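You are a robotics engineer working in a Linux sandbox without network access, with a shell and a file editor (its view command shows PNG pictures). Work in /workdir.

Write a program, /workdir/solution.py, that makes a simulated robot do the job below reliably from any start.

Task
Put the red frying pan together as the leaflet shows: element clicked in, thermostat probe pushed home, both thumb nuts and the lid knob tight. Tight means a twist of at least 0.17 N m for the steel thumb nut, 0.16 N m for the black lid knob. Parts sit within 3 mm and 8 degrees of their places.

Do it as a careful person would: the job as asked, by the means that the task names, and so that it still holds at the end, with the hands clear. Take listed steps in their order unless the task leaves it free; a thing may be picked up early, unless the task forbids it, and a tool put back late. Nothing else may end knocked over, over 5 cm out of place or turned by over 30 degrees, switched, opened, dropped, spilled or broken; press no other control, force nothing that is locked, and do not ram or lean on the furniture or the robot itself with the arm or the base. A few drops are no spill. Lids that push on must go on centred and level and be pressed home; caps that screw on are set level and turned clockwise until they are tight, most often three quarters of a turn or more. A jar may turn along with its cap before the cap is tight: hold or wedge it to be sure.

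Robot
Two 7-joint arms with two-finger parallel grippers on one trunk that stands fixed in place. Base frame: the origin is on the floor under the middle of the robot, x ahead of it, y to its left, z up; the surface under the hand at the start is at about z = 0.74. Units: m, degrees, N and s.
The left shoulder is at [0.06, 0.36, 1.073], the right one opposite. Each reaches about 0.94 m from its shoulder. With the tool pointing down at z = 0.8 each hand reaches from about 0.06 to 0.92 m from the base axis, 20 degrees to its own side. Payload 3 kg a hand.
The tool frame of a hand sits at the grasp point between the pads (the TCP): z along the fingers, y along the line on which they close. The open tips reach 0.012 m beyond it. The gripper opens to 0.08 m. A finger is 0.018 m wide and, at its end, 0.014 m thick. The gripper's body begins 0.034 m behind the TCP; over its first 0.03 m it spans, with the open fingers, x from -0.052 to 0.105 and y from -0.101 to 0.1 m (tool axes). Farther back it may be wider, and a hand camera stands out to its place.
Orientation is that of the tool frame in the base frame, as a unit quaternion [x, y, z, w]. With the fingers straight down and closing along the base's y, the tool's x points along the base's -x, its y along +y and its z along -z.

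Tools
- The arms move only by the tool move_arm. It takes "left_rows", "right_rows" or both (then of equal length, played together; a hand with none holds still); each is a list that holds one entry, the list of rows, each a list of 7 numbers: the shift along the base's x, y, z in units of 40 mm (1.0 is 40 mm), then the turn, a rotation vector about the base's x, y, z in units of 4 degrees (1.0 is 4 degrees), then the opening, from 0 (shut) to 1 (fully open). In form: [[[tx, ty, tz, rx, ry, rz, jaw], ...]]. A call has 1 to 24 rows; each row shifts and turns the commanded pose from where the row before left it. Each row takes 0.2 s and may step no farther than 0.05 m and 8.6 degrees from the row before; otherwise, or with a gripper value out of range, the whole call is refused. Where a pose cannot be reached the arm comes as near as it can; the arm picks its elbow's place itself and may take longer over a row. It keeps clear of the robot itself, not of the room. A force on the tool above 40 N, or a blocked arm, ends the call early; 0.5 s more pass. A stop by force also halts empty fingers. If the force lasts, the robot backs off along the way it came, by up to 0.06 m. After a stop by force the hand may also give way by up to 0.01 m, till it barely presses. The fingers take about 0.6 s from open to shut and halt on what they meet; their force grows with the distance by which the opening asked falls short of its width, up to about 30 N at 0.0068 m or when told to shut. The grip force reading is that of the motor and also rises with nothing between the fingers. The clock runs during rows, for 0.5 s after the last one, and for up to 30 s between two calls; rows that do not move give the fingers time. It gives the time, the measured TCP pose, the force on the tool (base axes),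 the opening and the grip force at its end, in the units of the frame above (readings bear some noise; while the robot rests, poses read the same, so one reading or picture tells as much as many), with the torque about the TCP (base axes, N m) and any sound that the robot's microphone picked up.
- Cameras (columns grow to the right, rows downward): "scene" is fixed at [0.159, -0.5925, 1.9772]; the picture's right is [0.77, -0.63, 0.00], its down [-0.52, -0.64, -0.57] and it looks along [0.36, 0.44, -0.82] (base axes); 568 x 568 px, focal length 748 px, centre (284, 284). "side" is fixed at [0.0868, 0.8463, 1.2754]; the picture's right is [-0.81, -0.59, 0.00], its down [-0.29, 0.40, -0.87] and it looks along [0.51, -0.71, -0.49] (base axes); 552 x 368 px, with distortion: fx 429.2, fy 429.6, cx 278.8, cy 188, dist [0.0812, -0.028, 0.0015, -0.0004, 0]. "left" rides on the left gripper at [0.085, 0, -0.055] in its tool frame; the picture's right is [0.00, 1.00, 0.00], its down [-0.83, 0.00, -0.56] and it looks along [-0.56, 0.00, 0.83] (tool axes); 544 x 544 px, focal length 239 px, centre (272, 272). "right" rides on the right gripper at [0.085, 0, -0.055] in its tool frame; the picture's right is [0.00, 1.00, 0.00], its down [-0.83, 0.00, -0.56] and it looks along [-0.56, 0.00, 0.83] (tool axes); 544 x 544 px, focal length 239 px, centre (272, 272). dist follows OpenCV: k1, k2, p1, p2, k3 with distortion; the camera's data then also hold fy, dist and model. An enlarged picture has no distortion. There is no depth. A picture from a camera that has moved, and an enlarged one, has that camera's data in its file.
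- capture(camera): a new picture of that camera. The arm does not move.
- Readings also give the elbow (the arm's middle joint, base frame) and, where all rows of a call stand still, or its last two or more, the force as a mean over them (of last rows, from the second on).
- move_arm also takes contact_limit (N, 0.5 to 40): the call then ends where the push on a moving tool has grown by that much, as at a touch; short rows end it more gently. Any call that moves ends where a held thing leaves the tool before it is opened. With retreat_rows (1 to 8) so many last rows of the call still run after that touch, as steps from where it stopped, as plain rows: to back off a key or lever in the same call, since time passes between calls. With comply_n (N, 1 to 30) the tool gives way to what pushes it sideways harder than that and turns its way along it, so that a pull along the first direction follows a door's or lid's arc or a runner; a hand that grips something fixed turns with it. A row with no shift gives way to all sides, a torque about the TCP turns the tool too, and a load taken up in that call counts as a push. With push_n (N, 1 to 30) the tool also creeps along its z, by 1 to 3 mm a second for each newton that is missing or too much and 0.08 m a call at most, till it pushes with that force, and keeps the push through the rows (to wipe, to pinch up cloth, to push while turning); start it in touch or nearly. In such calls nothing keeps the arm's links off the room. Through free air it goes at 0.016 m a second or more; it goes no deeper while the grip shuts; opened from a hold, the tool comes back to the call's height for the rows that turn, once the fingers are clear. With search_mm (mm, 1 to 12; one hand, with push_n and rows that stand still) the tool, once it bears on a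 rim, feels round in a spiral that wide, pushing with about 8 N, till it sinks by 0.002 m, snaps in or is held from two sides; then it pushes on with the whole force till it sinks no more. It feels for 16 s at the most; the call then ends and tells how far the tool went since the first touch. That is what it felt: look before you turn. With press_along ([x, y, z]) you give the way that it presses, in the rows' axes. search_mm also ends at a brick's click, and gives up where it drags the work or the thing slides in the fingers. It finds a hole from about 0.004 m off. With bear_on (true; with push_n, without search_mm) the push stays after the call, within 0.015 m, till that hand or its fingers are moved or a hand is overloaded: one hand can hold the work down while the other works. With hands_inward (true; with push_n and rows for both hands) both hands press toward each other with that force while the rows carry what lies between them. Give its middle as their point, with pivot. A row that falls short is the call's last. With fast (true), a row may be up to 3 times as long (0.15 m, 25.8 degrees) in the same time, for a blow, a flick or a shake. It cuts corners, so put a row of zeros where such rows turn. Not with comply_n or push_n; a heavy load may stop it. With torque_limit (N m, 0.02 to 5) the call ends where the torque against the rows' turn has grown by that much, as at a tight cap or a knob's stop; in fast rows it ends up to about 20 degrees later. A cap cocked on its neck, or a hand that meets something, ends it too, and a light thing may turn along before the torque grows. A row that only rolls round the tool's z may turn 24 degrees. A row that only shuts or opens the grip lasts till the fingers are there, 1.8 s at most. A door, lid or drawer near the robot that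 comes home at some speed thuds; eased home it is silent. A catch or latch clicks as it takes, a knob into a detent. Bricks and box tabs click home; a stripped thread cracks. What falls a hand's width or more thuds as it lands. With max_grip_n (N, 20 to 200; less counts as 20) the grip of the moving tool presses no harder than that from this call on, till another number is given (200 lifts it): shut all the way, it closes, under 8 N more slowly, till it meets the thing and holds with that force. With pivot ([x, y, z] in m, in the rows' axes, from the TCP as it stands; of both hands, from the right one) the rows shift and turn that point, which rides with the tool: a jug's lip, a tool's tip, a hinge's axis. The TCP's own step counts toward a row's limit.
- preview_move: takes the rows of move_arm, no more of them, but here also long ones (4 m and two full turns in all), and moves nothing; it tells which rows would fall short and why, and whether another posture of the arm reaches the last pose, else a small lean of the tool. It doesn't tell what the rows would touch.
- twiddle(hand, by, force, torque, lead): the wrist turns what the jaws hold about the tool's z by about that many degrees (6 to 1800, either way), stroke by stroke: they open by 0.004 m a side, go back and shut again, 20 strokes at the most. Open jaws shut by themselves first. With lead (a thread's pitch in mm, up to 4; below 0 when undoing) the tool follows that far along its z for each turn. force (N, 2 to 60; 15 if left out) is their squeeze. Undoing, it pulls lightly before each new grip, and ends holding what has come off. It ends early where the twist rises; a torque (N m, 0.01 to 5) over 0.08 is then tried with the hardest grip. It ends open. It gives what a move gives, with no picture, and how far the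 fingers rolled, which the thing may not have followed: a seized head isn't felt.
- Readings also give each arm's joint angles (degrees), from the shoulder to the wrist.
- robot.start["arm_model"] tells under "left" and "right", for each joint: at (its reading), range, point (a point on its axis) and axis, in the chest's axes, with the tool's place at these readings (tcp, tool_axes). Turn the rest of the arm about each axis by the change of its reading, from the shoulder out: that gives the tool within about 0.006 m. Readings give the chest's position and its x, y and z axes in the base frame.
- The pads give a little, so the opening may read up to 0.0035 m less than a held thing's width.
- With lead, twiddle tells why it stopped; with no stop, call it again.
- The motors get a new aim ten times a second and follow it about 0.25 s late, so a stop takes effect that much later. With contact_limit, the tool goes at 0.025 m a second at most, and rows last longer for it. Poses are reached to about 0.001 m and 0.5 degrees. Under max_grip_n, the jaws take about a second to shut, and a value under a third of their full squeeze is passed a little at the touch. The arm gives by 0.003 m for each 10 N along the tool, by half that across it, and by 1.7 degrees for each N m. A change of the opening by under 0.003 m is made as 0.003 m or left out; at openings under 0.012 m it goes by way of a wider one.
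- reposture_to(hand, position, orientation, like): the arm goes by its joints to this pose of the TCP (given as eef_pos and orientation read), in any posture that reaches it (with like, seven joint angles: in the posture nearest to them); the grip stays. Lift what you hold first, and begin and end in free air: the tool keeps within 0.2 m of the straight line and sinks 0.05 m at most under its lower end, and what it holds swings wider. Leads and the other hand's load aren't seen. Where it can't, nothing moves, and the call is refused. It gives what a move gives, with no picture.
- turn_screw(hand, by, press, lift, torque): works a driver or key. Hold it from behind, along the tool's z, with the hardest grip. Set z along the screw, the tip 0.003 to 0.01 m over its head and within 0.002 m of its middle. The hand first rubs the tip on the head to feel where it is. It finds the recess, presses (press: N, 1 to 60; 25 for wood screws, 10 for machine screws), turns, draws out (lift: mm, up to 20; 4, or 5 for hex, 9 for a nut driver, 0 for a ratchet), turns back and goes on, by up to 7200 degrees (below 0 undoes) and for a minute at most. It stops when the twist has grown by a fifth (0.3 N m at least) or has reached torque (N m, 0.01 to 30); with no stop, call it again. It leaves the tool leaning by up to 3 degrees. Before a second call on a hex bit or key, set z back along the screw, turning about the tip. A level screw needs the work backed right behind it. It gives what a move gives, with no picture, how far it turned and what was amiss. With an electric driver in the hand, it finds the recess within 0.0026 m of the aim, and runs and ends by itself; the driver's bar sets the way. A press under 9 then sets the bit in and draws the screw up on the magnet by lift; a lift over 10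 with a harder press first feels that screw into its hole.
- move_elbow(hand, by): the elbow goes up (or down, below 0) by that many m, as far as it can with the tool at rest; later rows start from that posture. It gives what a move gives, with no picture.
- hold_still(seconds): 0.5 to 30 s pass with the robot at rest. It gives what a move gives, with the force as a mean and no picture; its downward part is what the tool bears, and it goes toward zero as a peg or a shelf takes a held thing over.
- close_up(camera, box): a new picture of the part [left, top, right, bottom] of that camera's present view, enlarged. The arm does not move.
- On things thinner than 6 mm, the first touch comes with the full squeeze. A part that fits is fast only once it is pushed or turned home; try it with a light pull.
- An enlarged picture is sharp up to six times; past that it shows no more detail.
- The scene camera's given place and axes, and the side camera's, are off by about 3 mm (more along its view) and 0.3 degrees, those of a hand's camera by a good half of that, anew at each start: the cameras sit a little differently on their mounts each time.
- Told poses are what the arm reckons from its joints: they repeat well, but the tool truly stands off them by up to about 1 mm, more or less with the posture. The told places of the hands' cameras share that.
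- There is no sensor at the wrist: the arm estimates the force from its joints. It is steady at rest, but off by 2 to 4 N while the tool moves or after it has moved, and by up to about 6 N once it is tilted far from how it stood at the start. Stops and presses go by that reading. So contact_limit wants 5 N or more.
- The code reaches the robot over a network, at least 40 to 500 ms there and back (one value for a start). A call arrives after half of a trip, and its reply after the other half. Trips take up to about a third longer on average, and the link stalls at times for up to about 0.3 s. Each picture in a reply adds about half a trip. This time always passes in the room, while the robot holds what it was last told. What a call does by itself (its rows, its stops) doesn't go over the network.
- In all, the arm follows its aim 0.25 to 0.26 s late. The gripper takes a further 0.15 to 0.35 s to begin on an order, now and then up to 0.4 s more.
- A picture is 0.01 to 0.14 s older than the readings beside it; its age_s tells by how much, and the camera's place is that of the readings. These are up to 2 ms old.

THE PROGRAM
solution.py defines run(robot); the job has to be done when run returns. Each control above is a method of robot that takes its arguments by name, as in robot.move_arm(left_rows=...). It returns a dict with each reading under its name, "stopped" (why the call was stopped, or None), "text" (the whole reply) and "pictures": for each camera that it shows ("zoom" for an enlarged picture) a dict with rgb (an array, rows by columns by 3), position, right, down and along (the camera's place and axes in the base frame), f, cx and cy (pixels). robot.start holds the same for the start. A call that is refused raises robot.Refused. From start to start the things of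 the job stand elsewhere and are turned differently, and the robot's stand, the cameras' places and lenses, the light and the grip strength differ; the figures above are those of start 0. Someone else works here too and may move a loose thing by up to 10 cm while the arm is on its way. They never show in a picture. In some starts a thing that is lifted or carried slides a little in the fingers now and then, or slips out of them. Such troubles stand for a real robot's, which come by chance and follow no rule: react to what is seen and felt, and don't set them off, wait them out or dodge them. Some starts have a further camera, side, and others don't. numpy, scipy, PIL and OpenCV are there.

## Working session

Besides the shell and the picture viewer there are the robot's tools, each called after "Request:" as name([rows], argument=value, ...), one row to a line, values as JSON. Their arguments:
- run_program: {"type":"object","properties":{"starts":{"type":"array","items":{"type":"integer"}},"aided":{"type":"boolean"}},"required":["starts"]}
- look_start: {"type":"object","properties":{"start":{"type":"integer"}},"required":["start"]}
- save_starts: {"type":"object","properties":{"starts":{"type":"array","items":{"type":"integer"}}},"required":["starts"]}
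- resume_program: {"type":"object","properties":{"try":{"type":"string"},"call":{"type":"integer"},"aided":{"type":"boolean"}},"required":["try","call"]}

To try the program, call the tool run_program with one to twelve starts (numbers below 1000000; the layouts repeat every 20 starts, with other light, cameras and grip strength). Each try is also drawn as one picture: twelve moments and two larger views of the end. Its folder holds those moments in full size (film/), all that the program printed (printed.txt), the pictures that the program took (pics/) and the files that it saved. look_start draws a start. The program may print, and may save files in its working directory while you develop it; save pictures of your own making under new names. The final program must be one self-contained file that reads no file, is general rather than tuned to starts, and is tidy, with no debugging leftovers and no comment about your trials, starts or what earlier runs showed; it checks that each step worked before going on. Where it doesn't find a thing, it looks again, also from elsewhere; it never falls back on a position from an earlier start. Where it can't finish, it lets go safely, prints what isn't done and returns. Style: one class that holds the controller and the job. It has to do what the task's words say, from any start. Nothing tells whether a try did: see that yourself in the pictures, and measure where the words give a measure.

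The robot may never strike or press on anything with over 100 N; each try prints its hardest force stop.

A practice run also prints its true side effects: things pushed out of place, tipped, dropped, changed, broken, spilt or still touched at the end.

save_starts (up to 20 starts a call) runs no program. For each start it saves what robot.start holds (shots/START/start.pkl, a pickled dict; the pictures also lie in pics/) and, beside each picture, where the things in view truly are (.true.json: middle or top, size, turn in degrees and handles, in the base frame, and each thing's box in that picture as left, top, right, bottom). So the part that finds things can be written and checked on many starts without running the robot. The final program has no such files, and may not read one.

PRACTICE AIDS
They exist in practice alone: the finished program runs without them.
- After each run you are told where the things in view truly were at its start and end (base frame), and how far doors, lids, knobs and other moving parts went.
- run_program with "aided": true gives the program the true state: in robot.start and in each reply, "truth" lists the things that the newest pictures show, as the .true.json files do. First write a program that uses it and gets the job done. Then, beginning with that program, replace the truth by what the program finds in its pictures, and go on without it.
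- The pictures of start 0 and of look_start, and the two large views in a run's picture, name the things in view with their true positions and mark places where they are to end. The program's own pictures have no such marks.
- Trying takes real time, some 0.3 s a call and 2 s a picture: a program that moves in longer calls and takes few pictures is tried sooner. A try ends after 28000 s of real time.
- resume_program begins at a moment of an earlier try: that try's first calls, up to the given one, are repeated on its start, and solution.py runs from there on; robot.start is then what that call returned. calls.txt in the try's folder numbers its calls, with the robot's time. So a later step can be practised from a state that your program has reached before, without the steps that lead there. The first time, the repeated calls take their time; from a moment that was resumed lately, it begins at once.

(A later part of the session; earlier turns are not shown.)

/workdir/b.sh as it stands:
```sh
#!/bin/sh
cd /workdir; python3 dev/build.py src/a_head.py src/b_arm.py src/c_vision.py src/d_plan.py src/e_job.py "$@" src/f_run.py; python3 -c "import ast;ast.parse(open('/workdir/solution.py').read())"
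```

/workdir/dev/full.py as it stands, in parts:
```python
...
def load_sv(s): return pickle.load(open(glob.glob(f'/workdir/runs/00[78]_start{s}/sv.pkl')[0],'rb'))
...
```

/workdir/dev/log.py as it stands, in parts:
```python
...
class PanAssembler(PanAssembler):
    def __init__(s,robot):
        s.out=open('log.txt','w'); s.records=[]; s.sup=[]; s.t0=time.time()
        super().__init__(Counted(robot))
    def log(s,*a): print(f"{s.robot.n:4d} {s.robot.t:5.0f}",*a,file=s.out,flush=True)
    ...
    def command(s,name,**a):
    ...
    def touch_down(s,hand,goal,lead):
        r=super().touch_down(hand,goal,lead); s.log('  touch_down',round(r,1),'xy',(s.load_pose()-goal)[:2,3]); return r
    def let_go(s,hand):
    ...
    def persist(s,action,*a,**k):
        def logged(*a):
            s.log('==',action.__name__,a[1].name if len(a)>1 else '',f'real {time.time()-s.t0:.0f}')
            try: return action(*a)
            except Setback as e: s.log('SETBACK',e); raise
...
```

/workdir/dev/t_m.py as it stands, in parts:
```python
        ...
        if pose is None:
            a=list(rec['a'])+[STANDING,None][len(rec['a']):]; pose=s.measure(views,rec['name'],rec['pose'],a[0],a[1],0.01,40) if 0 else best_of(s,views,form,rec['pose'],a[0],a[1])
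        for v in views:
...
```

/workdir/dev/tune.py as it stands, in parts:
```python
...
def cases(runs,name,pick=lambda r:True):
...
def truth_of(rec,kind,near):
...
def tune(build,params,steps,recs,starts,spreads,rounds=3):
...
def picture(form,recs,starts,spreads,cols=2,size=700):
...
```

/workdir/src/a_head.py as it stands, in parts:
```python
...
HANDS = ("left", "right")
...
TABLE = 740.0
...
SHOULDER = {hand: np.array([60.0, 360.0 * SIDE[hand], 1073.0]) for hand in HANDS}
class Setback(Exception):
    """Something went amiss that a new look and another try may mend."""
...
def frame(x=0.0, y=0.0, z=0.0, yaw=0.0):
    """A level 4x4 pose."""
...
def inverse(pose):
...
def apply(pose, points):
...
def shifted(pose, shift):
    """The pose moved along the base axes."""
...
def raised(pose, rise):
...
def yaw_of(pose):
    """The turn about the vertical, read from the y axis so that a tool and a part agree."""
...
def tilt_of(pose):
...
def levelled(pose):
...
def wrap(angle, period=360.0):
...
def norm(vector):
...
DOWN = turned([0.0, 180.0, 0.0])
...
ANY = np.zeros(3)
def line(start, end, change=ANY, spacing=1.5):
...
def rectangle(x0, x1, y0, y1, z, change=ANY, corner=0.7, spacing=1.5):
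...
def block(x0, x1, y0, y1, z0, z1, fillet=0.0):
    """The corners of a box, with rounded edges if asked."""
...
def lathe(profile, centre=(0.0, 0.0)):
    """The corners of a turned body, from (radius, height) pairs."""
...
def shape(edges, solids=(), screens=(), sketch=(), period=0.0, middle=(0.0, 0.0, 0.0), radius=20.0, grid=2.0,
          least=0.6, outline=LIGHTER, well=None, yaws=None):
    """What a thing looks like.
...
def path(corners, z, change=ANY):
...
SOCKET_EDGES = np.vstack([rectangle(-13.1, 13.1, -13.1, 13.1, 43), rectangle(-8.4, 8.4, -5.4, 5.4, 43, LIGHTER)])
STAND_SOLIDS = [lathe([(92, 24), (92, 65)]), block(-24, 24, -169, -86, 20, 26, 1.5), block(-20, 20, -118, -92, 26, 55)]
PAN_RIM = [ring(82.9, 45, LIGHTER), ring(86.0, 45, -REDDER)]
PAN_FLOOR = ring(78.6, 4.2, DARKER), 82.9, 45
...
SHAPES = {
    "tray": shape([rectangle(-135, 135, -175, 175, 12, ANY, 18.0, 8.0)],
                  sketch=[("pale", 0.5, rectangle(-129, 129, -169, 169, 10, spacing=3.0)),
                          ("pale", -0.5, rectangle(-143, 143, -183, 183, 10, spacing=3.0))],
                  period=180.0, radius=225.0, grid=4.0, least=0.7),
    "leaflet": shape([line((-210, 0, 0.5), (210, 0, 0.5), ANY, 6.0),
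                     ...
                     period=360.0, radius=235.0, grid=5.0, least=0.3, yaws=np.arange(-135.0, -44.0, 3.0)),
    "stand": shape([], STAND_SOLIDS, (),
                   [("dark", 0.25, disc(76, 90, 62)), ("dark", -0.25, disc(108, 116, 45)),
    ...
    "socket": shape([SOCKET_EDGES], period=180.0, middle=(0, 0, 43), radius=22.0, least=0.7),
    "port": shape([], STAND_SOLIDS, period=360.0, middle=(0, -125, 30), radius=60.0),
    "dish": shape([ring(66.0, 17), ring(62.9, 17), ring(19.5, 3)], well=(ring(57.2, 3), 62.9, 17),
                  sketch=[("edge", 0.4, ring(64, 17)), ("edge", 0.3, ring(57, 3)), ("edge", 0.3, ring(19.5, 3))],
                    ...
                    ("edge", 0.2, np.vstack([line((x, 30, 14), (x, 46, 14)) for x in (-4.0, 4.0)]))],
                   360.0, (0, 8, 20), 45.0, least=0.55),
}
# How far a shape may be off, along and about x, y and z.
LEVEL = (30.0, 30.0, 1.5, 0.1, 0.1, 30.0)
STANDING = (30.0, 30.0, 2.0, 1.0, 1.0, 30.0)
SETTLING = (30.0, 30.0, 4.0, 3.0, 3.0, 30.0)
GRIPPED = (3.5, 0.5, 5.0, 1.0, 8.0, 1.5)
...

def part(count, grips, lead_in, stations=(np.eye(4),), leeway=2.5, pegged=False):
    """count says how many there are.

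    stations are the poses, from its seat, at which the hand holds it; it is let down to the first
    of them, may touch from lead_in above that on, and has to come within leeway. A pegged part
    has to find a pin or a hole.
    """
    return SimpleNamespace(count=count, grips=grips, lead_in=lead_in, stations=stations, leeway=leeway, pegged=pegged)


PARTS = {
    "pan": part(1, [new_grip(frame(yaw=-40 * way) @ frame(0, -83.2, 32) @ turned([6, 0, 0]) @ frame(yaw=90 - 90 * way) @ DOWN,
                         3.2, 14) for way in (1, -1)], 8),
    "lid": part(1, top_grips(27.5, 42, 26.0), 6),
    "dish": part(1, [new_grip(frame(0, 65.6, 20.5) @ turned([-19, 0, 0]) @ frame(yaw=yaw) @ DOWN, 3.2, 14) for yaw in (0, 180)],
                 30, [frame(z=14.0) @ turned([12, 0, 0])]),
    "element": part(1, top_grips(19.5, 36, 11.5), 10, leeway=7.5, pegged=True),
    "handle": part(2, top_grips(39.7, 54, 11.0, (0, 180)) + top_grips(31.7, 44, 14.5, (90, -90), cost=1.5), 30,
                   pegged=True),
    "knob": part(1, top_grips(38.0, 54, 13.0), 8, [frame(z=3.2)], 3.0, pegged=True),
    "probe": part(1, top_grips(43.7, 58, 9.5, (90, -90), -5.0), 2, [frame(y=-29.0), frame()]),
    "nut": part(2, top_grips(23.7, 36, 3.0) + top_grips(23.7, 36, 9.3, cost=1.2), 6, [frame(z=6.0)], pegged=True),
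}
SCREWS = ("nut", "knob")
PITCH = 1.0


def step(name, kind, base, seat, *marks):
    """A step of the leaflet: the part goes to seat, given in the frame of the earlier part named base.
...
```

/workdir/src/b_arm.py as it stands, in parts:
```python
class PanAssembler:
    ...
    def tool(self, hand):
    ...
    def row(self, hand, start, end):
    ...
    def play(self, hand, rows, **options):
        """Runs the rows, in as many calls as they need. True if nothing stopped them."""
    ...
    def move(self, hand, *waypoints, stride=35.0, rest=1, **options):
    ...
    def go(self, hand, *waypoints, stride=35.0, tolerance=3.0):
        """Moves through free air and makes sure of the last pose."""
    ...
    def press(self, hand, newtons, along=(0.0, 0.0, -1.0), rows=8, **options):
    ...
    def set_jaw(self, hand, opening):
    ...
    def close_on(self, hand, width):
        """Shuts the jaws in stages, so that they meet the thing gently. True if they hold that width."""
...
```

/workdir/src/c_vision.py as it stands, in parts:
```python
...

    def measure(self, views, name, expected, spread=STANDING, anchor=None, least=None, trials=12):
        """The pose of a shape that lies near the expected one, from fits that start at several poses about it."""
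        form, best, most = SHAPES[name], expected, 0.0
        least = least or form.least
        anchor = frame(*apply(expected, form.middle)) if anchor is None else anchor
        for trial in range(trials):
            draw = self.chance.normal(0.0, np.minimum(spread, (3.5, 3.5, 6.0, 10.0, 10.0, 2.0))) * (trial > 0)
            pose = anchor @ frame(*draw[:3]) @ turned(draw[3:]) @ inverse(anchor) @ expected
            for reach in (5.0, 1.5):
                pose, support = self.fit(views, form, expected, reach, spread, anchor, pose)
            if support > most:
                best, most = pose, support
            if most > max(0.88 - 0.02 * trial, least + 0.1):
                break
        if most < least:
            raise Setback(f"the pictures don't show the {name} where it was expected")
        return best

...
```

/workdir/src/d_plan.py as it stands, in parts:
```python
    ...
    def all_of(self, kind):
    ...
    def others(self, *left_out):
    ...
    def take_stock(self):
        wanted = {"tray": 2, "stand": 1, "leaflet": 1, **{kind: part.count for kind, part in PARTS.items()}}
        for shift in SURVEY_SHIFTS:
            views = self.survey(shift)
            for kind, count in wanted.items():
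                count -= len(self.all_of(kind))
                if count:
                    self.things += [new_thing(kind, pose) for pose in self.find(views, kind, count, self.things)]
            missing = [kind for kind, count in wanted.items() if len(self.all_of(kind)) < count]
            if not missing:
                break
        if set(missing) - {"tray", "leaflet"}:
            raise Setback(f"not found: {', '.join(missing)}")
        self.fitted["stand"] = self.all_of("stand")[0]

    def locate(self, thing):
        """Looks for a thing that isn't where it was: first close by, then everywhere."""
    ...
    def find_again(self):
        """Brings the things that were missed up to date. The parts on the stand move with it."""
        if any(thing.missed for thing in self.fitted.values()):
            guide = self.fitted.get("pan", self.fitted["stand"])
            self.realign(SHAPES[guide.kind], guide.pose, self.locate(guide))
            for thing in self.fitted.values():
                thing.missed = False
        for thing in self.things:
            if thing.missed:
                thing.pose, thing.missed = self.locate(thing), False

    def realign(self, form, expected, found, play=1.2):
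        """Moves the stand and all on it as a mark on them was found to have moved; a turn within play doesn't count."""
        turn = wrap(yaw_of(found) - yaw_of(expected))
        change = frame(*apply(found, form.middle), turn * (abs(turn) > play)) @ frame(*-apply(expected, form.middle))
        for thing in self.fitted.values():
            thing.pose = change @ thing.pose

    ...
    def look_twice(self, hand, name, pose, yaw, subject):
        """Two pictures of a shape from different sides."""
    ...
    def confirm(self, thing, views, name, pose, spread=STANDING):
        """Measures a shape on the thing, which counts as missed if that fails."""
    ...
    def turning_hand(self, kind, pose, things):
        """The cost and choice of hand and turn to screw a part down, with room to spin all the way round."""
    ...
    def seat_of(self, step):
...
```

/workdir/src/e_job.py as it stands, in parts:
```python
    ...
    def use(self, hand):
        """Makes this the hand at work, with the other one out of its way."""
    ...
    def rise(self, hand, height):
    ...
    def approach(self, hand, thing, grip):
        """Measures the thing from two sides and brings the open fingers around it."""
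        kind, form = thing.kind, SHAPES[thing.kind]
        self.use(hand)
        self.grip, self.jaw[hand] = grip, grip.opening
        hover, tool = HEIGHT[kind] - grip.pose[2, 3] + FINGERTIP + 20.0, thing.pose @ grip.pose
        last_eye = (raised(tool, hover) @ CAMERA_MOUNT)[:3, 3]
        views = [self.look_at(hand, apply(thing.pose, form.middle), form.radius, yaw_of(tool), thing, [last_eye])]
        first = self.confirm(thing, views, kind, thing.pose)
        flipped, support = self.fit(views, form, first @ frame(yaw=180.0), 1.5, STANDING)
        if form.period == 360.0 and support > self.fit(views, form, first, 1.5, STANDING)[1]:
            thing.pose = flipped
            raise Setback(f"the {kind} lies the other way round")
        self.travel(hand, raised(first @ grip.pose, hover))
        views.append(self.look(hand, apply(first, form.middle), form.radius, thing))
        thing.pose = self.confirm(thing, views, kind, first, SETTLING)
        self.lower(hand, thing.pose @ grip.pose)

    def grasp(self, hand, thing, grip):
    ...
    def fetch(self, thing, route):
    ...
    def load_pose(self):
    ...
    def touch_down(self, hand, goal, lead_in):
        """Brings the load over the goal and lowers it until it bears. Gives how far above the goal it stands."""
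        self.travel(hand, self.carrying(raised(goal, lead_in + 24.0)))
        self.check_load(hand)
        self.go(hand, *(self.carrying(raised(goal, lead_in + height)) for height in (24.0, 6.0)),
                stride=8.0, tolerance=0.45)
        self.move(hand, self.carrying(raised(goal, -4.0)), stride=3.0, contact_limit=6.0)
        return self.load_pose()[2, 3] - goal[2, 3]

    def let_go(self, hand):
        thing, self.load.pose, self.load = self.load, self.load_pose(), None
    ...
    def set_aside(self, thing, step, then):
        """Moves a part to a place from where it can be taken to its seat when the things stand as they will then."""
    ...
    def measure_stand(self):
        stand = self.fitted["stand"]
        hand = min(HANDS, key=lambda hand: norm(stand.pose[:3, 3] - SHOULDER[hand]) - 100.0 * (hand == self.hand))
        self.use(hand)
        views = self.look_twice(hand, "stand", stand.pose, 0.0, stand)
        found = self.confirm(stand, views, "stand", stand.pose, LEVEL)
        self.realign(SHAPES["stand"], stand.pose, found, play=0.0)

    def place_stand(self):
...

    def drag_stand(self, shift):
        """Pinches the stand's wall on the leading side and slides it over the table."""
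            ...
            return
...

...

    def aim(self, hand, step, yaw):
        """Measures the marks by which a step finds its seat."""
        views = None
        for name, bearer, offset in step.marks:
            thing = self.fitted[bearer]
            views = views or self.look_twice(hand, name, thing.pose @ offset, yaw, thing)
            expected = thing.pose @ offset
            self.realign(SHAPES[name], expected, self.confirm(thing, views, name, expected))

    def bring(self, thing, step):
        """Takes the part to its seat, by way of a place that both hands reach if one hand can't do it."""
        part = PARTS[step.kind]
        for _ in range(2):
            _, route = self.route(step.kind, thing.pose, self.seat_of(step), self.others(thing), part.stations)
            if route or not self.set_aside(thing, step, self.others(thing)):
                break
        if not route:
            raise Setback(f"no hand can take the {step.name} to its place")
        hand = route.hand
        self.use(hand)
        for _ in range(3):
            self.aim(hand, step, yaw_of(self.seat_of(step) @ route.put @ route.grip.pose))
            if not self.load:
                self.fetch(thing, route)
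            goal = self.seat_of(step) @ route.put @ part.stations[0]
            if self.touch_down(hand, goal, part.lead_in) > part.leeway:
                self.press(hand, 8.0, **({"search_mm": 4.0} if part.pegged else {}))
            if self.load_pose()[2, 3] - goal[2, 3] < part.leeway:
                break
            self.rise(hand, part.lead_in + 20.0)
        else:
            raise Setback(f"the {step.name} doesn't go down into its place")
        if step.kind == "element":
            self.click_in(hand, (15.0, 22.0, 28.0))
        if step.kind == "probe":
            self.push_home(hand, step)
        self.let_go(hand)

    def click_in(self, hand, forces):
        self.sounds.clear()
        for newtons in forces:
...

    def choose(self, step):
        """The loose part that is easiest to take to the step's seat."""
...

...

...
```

View /workdir/pics/t.png

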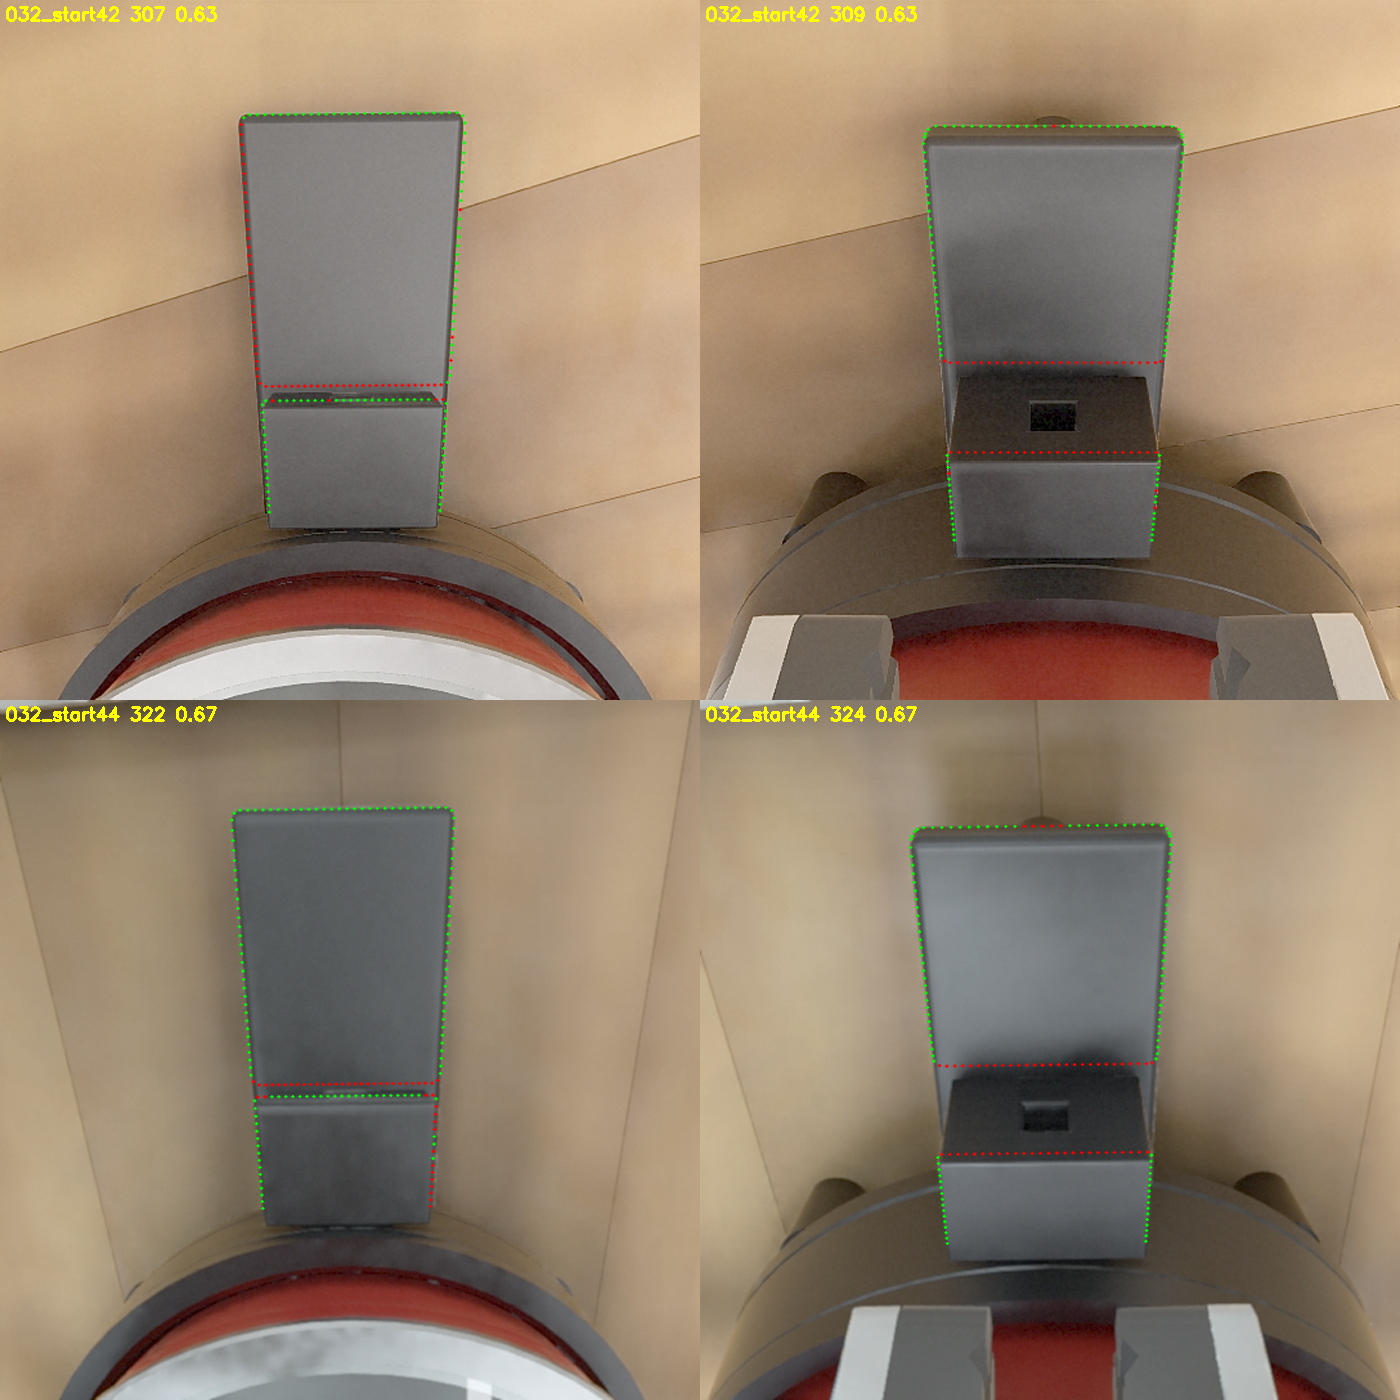

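```bash
cd /workdir/dev && cat > tu_port.py <<'EOF'
from tune import *
recs=cases(['03[0-2]*'],'port')
def build(w=24,L=169,z0=19,z1=26,f=2,pw=20,pf=116,pb=92,pz=55):
    return shape([path([(-pw,-pb-2),(-pw,-pf),(pw,-pf),(pw,-pb-2)],pz),line((-pw+2,-pf,z1),(pw-2,-pf,z1))],[block(-w,w,-L,-86,z0,z1,f)],[block(-pw,pw,-pf,-86,z1,pz),lathe([(92,20),(92,65)])],period=360.0,middle=(0,-130,30),radius=55.)
starts=[truth_of(r,'stand',r['pose'])[0] for r in recs]; sp=[((3,3,.3,.1,.1,3),None)]*len(recs)
p=tune(build,dict(w=24,L=169,z0=19,z1=26,f=2,pw=20,pf=116,pb=92,pz=55),dict(pf=.4,pz=.5,w=.3,L=.4,z0=1,z1=.5,f=.5,pw=.3),recs,starts,sp)
picture(build(**p),recs,starts,sp,size=550)
EOF
python3 tu_port.py
```

```text
    032_start42 309 [575.3 101.9 740. ] yaw 76.4 tilt 0.0 0.69 [-0.3  0.8  0. ]
    032_start44 324 [452.4  45.6 739.6] yaw 177.8 tilt 0.0 0.82 [-1.3  0.1 -0.4]
start 0.602
0 0.664 {'w': 24, 'L': 169, 'z0': 19, 'z1': 26, 'f': 2, 'pw': 20, 'pf': 116.4, 'pb': 92, 'pz': 55}
1 0.671 {'w': 24, 'L': 169, 'z0': 19, 'z1': 25.75, 'f': 2, 'pw': 20, 'pf': 116.6, 'pb': 92, 'pz': 55}
2 0.673 {'w': 24, 'L': 169, 'z0': 19, 'z1': 25.58, 'f': 2, 'pw': 20, 'pf': 116.6, 'pb': 92, 'pz': 55}
    032_start42 309 [575.2 101.8 740.4] yaw 76.5 tilt 0.0 0.78 [-0.5  0.8  0.4]
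    032_start44 324 [452.5  45.6 739.9] yaw 177.8 tilt 0.0 0.81 [-1.2  0.  -0.1]
```

View /workdir/pics/t.png

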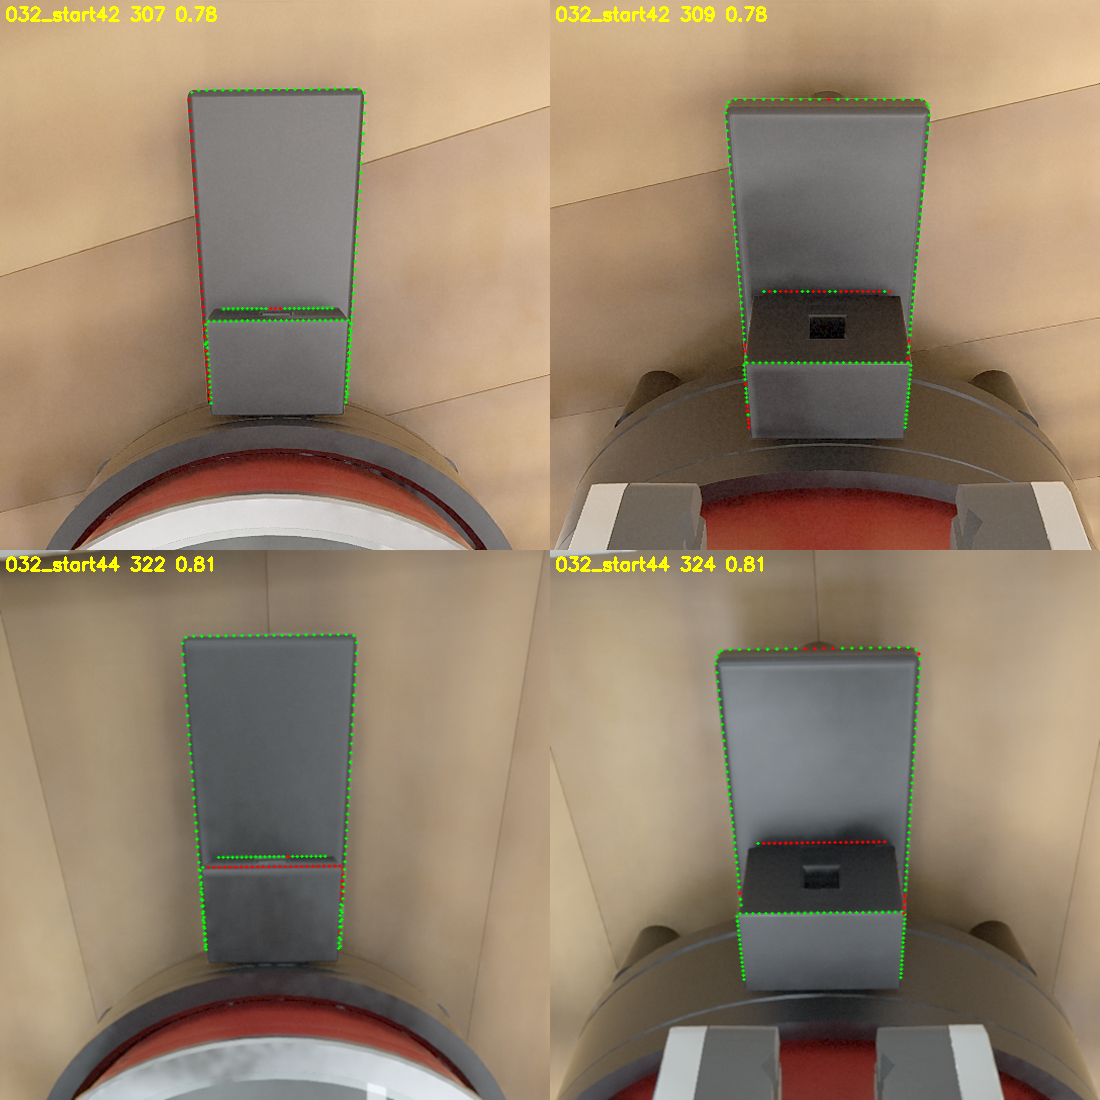

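```bash
cd /workdir && python3 - <<'EOF'
import re
def sub(path,old,new,count=1):
    t=open(path).read(); assert t.count(old)>=1,(path,old); open(path,'w').write(t.replace(old,new) if count==0 else t.replace(old,new,count))
A='src/a_head.py'
sub(A,'''STAND_SOLIDS = [lathe([(92, 24), (92, 65)]), block(-24, 24, -169, -86, 20, 26, 1.5), block(-20, 20, -118, -92, 26, 55)]
''','''STAND_WALL = lathe([(92, 24), (92, 65)])
TONGUE = block(-24, 24, -169, -86, 19, 25.7, 2.0)
PORT_BLOCK = block(-20, 20, -116.6, -86, 25.7, 55)
''')
sub(A,'"stand": shape([], STAND_SOLIDS, (),','"stand": shape([], [STAND_WALL, TONGUE, PORT_BLOCK], (),')
sub(A,'''    "port": shape([], STAND_SOLIDS, period=360.0, middle=(0, -125, 30), radius=60.0),
''','''    "port": shape([rectangle(-20, 20, -116.6, -92, 55)], [TONGUE], [PORT_BLOCK, STAND_WALL],
                  period=360.0, middle=(0, -130, 30), radius=55.0, least=0.55),
''')
sub(A,"360.0, (0, 8, 20), 45.0, least=0.55),","360.0, (0, 8, 20), 45.0, least=0.55, outline=ANY),")
sub(A,'''LEVEL = (30.0, 30.0, 1.5, 0.1, 0.1, 30.0)
STANDING = (30.0, 30.0, 2.0, 1.0, 1.0, 30.0)
''','''LEVEL = (30.0, 30.0, 1.5, 0.1, 0.1, 30.0)
''')
sub(A,'''def part(count, grips, lead_in, stations=(np.eye(4),), leeway=2.5, pegged=False):
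    """count says how many there are.

    stations are the poses, from its seat, at which the hand holds it; it is let down to the first
    of them, may touch from lead_in above that on, and has to come within leeway. A pegged part
    has to find a pin or a hole.
    """
    return SimpleNamespace(count=count, grips=grips, lead_in=lead_in, stations=stations, leeway=leeway, pegged=pegged)
''','''def part(count, grips, lead_in, stations=(np.eye(4),), pegged=False, play=6.0):
    """count says how many there are.

    stations are the poses, from its seat, at which the hand holds it; it is let down to the first
    of them and may touch from lead_in above that on. A pegged part has to find a pin or a hole.
    A part that lies level at the height of its seat is in it if it is seen within play of it.
    """
    return SimpleNamespace(count=count, grips=grips, lead_in=lead_in, stations=stations, pegged=pegged, play=play)
''')
sub(A,"3.2, 14) for way in (1, -1)], 8),","3.2, 14) for way in (1, -1)], 8, play=2.6),")
sub(A,"10, leeway=7.5, pegged=True),","10, pegged=True),")
sub(A,"[frame(z=3.2)], 3.0, pegged=True),","[frame(z=3.2)], pegged=True),")
sub(A,"[frame(y=-29.0), frame()]),","[frame(y=-29.0), frame()], play=2.6),")
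sub(A,'''SCREWS = ("nut", "knob")
PITCH = 1.0
''','''SCREWS = ("nut", "knob")
PUSH_FITS = ("element", "probe")
PITCH = 1.0
LEEWAY = 2.6
''')
sub('src/c_vision.py','spread=STANDING','spread=LEVEL')
D='src/d_plan.py'
sub(D,'spread=STANDING','spread=LEVEL')
sub(D,'''        change = frame(*apply(found, form.middle), turn * (abs(turn) > play)) @ frame(*-apply(expected, form.middle))
''','''        before, after = (apply(pose, form.middle)[:2] for pose in (expected, found))
        change = frame(*after, yaw=turn * (abs(turn) > play)) @ frame(*-before)
''')
sub(D,'''        self.fitted["stand"] = self.all_of("stand")[0]
''','''        self.fitted["stand"] = self.all_of("stand")[0]
        self.fitted["stand"].pose = frame(*self.fitted["stand"].pose[:2, 3], TABLE, yaw_of(self.fitted["stand"].pose))
''')
sub(D,'''guide = self.fitted.get("pan", self.fitted["stand"])''','''guide = self.fitted.get("lid") or self.fitted.get("pan") or self.fitted["stand"]''')
E='src/e_job.py'
sub(E,'1.5, STANDING)','1.5, LEVEL)',0)
sub(E,'''        thing.pose = self.confirm(thing, views, kind, first, SETTLING)
''','''        thing.pose = self.confirm(thing, views, kind, first, LEVEL if tilt_of(first) < 1.0 else SETTLING)
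''')
sub(E,'''        stand = self.fitted["stand"]
        hand = min(HANDS, key=lambda hand: norm(stand.pose[:3, 3] - SHOULDER[hand]) - 100.0 * (hand == self.hand))
        self.use(hand)
        views = self.look_twice(hand, "stand", stand.pose, 0.0, stand)
        found = self.confirm(stand, views, "stand", stand.pose, LEVEL)
        self.realign(SHAPES["stand"], stand.pose, found, play=0.0)
''','''        """Measures the stand as a whole or, once the pan may hide it, by its port."""
        stand, name = self.fitted["stand"], "port" if "element" in self.fitted else "stand"
        middle = apply(stand.pose, SHAPES[name].middle)
        hand = min(HANDS, key=lambda hand: norm(middle - SHOULDER[hand]) - 150.0 * (hand == self.hand))
        self.use(hand)
        views = self.look_twice(hand, name, stand.pose, 0.0, stand)
        self.realign(SHAPES[name], stand.pose, self.confirm(stand, views, name, stand.pose), play=0.0)
''')
t=open(E).read()
a=t.index("    def aim(self"); b=t.index("    def choose(self")
t=t[:a]+'''    def aim(self, hand, step, yaw):
        """Measures the marks by which a step finds its seat."""
        views = None
        for name, bearer, offset in step.marks:
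            thing = self.fitted[bearer]
            views = views or self.look_twice(hand, name, thing.pose @ offset, yaw, thing)
            expected = thing.pose @ offset
            found = self.confirm(thing, views, name, expected, SETTLING if name == "handle" else LEVEL)
            self.realign(SHAPES[name], expected, found)

    def bring(self, thing, step):
        """Takes the part to its first station, by way of a place that both hands reach if one hand can't do it."""
        part = PARTS[step.kind]
        for _ in range(2):
            _, route = self.route(step.kind, thing.pose, self.seat_of(step), self.others(thing), part.stations)
            if route or not self.set_aside(thing, step, self.others(thing)):
                break
        if not route:
            raise Setback(f"no hand can take the {step.name} to its place")
        hand = route.hand
        self.use(hand)
        for _ in range(3):
            self.aim(hand, step, yaw_of(self.seat_of(step) @ route.put @ route.grip.pose))
            if not self.load:
                self.fetch(thing, route)
            goal = self.seat_of(step) @ route.put @ part.stations[0]
            self.touch_down(hand, goal, part.lead_in)
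            for options in ({}, {"search_mm": 4.0})[:1 + part.pegged]:
                if self.height_over(goal) > LEEWAY:
                    self.press(hand, 8.0, **options)
            if self.height_over(goal) < LEEWAY:
                return
            self.rise(hand, part.lead_in + 20.0)
        raise Setback(f"the {step.name} doesn't go down into its place")

    def take_hold(self, thing, step):
        """Grasps a part that is already on its way into its seat."""
        _, route = self.route(step.kind, thing.pose, self.seat_of(step), self.others(thing))
        if not route:
            raise Setback(f"no hand can get at the {step.name}")
        thing.pose = thing.pose @ route.take
        self.grasp(route.hand, thing, route.grip)

    def clicked(self):
        return any("snap" in sound or "click" in sound for sound in self.sounds)

    def click_in(self, hand):
        """Presses the held element down harder and harder. True once its catch has been heard."""
        for newtons in (15.0, 22.0, 27.0, 30.0):
            if not self.clicked():
                self.press(hand, newtons)
        if not self.clicked():
            self.move(hand, raised(self.tool(hand), -11.0), stride=1.5, rest=3)
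        return self.clicked()

    def push_home(self, hand, step):
        """Slides the held probe along the tongue, then pushes harder and harder. True once it goes no farther."""
        seat = self.seat_of(step)
        along = seat[:3, 1]

        def way_left():
            return (seat - self.load_pose())[:3, 3] @ along

        self.move(hand, shifted(self.tool(hand), (way_left() * along) + (0.0, 0.0, 0.5)), stride=3.0, contact_limit=6.0)
        for newtons in (8.0, 11.0, 14.0, 18.0, 22.0, 26.0):
            before = way_left()
            self.press(hand, newtons, along, rows=6)
            if way_left() < -2.0 or (newtons > 10.0 and way_left() < 1.5 and before - way_left() < 0.7):
                return True
        return False

    def tighten(self, thing, step):
        """Runs a nut or the knob down its stud and wrings it. True if it is tight."""
        _, choice = self.turning_hand(step.kind, thing.pose, self.others(thing))
        if choice is None:
            raise Setback(f"no hand has room to turn the {step.name}")
        hand, turn = choice
        thing.pose = levelled(thing.pose) @ turn
        self.approach(hand, thing, PARTS[step.kind].grips[0])
        if not self.engaged(thing, step):
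            raise Setback(f"the {step.name} isn't on its stud")
        thing.pose, bottom = levelled(thing.pose), self.seat_of(step)[2, 3]
        left = 360.0 * np.clip(thing.pose[2, 3] - bottom, 0.5, PARTS[step.kind].stations[0][2, 3]) / PITCH + 360.0
        while left > 10.0:
            rolled, stopped = self.twiddle(hand, min(left, 720.0), 0.3)
            left = 0.0 if stopped else left - max(rolled, 90.0)
            thing.pose[2, 3] = max(bottom, thing.pose[2, 3] - PITCH * rolled / 360.0) if left > 10.0 else bottom
            self.go(hand, thing.pose @ self.grip.pose, stride=5.0, tolerance=0.8)
        tight = self.wring_knob(hand) if step.kind == "knob" else self.wring_nut(hand)
        self.rise(hand, 30.0)
        return tight

    def twiddle(self, hand, angle, torque):
        """Turns what lies between the jaws, stroke by stroke. Gives the angle and whether the twist reached torque."""
        reply = self.command("twiddle", hand=hand, by=float(angle), lead=PITCH, torque=torque)
        self.set_jaw(hand, self.grip.opening)
        if reply["stopped"] and "torque" not in reply["stopped"]:
            raise Setback(f"the turning was {reply['stopped']}")
        return reply["fingers rolled"], bool(reply["stopped"])

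    def roll(self, hand, angle, **options):
        """Turns the hand clockwise about the vertical. True if nothing stopped it."""
        count = int(np.ceil(abs(angle) / (2.0 if self.jaw[hand] == 0.0 else 6.0)))
        return self.play(hand, [self.row(hand, DOWN, frame(yaw=-angle / count) @ DOWN)] * count, **options)

    def clamp(self, hand):
        if not self.close_on(hand, self.grip.width):
            self.set_jaw(hand, self.grip.opening)
            raise Setback("the fingers missed the part to be turned")

    def wring_nut(self, hand):
        """Twists with the hardest grip until the pads slip, then makes sure that the nut resists."""
        self.roll(hand, -30.0)
        self.clamp(hand)
        self.roll(hand, 50.0)
        self.set_jaw(hand, self.grip.opening)
        return self.twiddle(hand, 150.0, 0.2)[1]

    def wring_knob(self, hand):
        """The lid would spin with its knob, so the hand bears down on it while it gives the last twist."""
        def twist(**options):
            readings = []
            for _ in range(5):
                if not self.roll(hand, 5.0, **options):
                    return np.inf if "torque" in self.reading["stopped"] else np.nan
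                readings.append(self.reading[f"{hand}_wrist_torque"][2])
            return float(np.mean(readings))

        self.roll(hand, -45.0)
        idle = twist()
        self.clamp(hand)
        self.press(hand, 22.0)
        tight = not self.roll(hand, 26.0, push_n=22.0, torque_limit=0.55) and "torque" in self.reading["stopped"]
        tight = tight or twist(push_n=22.0, torque_limit=0.55) - idle > 0.2
        self.set_jaw(hand, self.grip.opening)
        return tight

    def misplacement(self, thing, step):
        return apply(inverse(self.seat_of(step)), thing.pose[:3, 3])

    def engaged(self, thing, step):
        """Whether the part is in its seat or on its way into it."""
        part, (x, y, z) = PARTS[step.kind], self.misplacement(thing, step)
        behind, above = part.stations[0][1:3, 3]
        turn = wrap(yaw_of(thing.pose) - yaw_of(self.seat_of(step)), SHAPES[step.kind].period or 1e-6)
        return (np.hypot(x, y - np.clip(y, behind, 0.0)) < part.play and -4.0 < z < above + LEEWAY
                and abs(turn) < 7.0 and tilt_of(thing.pose) < 7.0)

    def seated(self, thing, step):
        _, y, z = self.misplacement(thing, step)
        return self.engaged(thing, step) and z < LEEWAY and y > -PARTS[step.kind].play

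    def inspect(self, thing, step):
        """Measures the part that was let go. True if it sits in its seat."""
        seat, hand = self.seat_of(step), self.hand
        views = self.look_twice(hand, step.kind, thing.pose, yaw_of(self.tool(hand)), thing)
        expected = frame(*thing.pose[:2, 3], seat[2, 3], yaw_of(thing.pose))
        thing.pose = self.confirm(thing, views, step.kind, expected, LEVEL if step.kind in SCREWS else SETTLING)
        if step.kind == "probe" or not self.seated(thing, step):
            self.measure_stand()
        return self.seated(thing, step)

    def fit_part(self, thing, step):
        fast = True
        if not (self.engaged if step.kind in SCREWS + PUSH_FITS else self.seated)(thing, step):
            self.bring(thing, step)
        if step.kind in PUSH_FITS:
            if not self.load:
                self.take_hold(thing, step)
            fast = self.click_in(self.hand) if step.kind == "element" else self.push_home(self.hand, step)
        if self.load:
            self.let_go(self.hand)
        if step.kind in SCREWS:
            fast = self.tighten(thing, step)
        if not self.inspect(thing, step):
            raise Setback(f"the {step.name} doesn't sit right")
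        if not fast:
            raise Setback(f"the {step.name} isn't fast yet")
        thing.pose = frame(*thing.pose[:2, 3], self.seat_of(step)[2, 3], yaw_of(thing.pose))
        self.fitted[step.name] = thing

'''+t[b:]
t=t.replace('''        """Brings the load over the goal and lowers it until it bears. Gives how far above the goal it stands."""''','''        """Brings the load over the goal and lowers it until it bears."""''')
t=t.replace('''        return self.load_pose()[2, 3] - goal[2, 3]

    def let_go''','''
    def height_over(self, goal):
        return self.load_pose()[2, 3] - goal[2, 3]

    def let_go''')
open(E,'w').write(t)
L='dev/log.py'
sub(L,"r=super().touch_down(hand,goal,lead); s.log('  touch_down',round(r,1),'xy',(s.load_pose()-goal)[:2,3]); return r","super().touch_down(hand,goal,lead); s.log('  touch_down',round(s.height_over(goal),1),'xy',(s.load_pose()-goal)[:2,3])")
sub(L,"""            s.log('==',action.__name__,""","""            s.states[s.robot.n]=pickle.dumps({k:v for k,v in vars(s).items() if k not in('robot','reading','out','records','states','sup','t0')}); pickle.dump(s.states,open('states.pkl','wb'))
            s.log('==',action.__name__,""")
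sub(L,"s.records=[];","s.records=[]; s.states={};")
sub(L,"    def drag_stand","""    def wring_knob(s,hand):
        r=super().wring_knob(hand); s.log('  wring_knob',r); return r
    def roll(s,hand,angle,**o):
        r=super().roll(hand,angle,**o)
        if not o: s.log('   roll',angle,s.reading[hand+'_wrist_torque'][2],'g',s.reading[hand+'_finger_force'])
        return r
    def drag_stand""")
EOF
sed -i 's/\[STANDING,None\]/[LEVEL,None]/' dev/t_m.py; grep -n "STANDING\|leeway\|STAND_SOLIDS" src/*.py; ./b.sh dev/log.py; cd dev; python3 - <<'EOF'
from full import *
for s in range(20,40):
    T=load_sv(s)[1]; print(s,[t['foot_top_z'] for t in T if 'stand' in t['name']],end=' ')
EOF
cat t_find.py | head -30
```

```text
20 [[0.74, 0.825]] 21 [[0.74, 0.825]] 22 [[0.74, 0.825]] 23 [[0.74, 0.825]] 24 [[0.74, 0.825]] 25 [[0.74, 0.825]] 26 [[0.74, 0.825]] 27 [[0.74, 0.825]] 28 [[0.74, 0.825]] 29 [[0.74, 0.825]] 30 [[0.74, 0.825]] 31 [[0.74, 0.825]] 32 [[0.74, 0.825]] 33 [[0.74, 0.825]] 34 [[0.74, 0.825]] 35 [[0.74, 0.825]] 36 [[0.74, 0.825]] 37 [[0.74, 0.825]] 38 [[0.74, 0.825]] 39 [[0.74, 0.825]] from full import *
for run in sys.argv[1:]:
    rec=records(run)[0]; views=[revive(run,m) for m in rec['views']]; n=int(run.split('start')[1])%20
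    s=blank(); s.survey=lambda shift: views; T=true_things(20+n); t0=time.time()
    SURVEY_SHIFTS=SURVEY_SHIFTS[:1]
    try: s.take_stock()
    except Setback as e: print('SETBACK',e)
    out=[]
    for t in T:
        c=s.all_of(t.kind)
        if not c: out.append(f'{t.kind} MISSING'); continue
        f=min(c,key=lambda o:norm((o.pose-t.pose)[:3,3])); d=(f.pose-t.pose)[:3,3]; y=wrap(yaw_of(f.pose)-yaw_of(t.pose),SHAPES[t.kind].period or 1e-6)
        if norm(d)>3.5 or abs(y)>3: out.append(f'{t.kind} {d} y{y:.0f}')
    print(run,round(time.time()-t0),'s',' | '.join(out),flush=True)
```

```bash
cd /workdir && python3 - <<'EOF'
def sub(path,old,new):
    t=open(path).read(); assert t.count(old)==1,(path,old); open(path,'w').write(t.replace(old,new))
sub('src/e_job.py','''        for newtons in (8.0, 11.0, 14.0, 18.0, 22.0, 26.0):
''','''        if way_left() > 18.0:
            self.press(hand, 8.0, along, search_mm=3.0)
        for newtons in (8.0, 11.0, 14.0, 18.0, 22.0, 26.0):
''')
EOF
./b.sh dev/log.py; cd dev; (python3 t_find.py 029_start40 029_start41 029_start42 029_start43 029_start44 & python3 t_find.py 029_start45 029_start46 029_start47 029_start48 029_start49; wait)
```

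```text
029_start45 47 s probe [ 1.1  6.  -0.4] y1 | leaflet [-1.1  3.   1.6] y0
029_start40 50 s knob [ 1.3 -2.2 -3.4] y-0
029_start46 46 s leaflet [-0.3  0.8  4.2] y-0
029_start41 45 s knob [-0.  -1.9 -3.1] y0 | leaflet [0.9 2.8 3.4] y-1
029_start47 47 s leaflet [8.  1.1 0.3] y-1
029_start42 50 s leaflet [2.5 1.4 3.5] y-0
029_start48 46 s 
029_start43 46 s knob [-0.4 -3.1 -3.6] y0
029_start49 45 s knob [-1.2 -2.5 -3.4] y-0 | leaflet [1.1 1.3 3.4] y0
029_start44 45 s knob [ 1.  -2.6 -4.4] y-0
```

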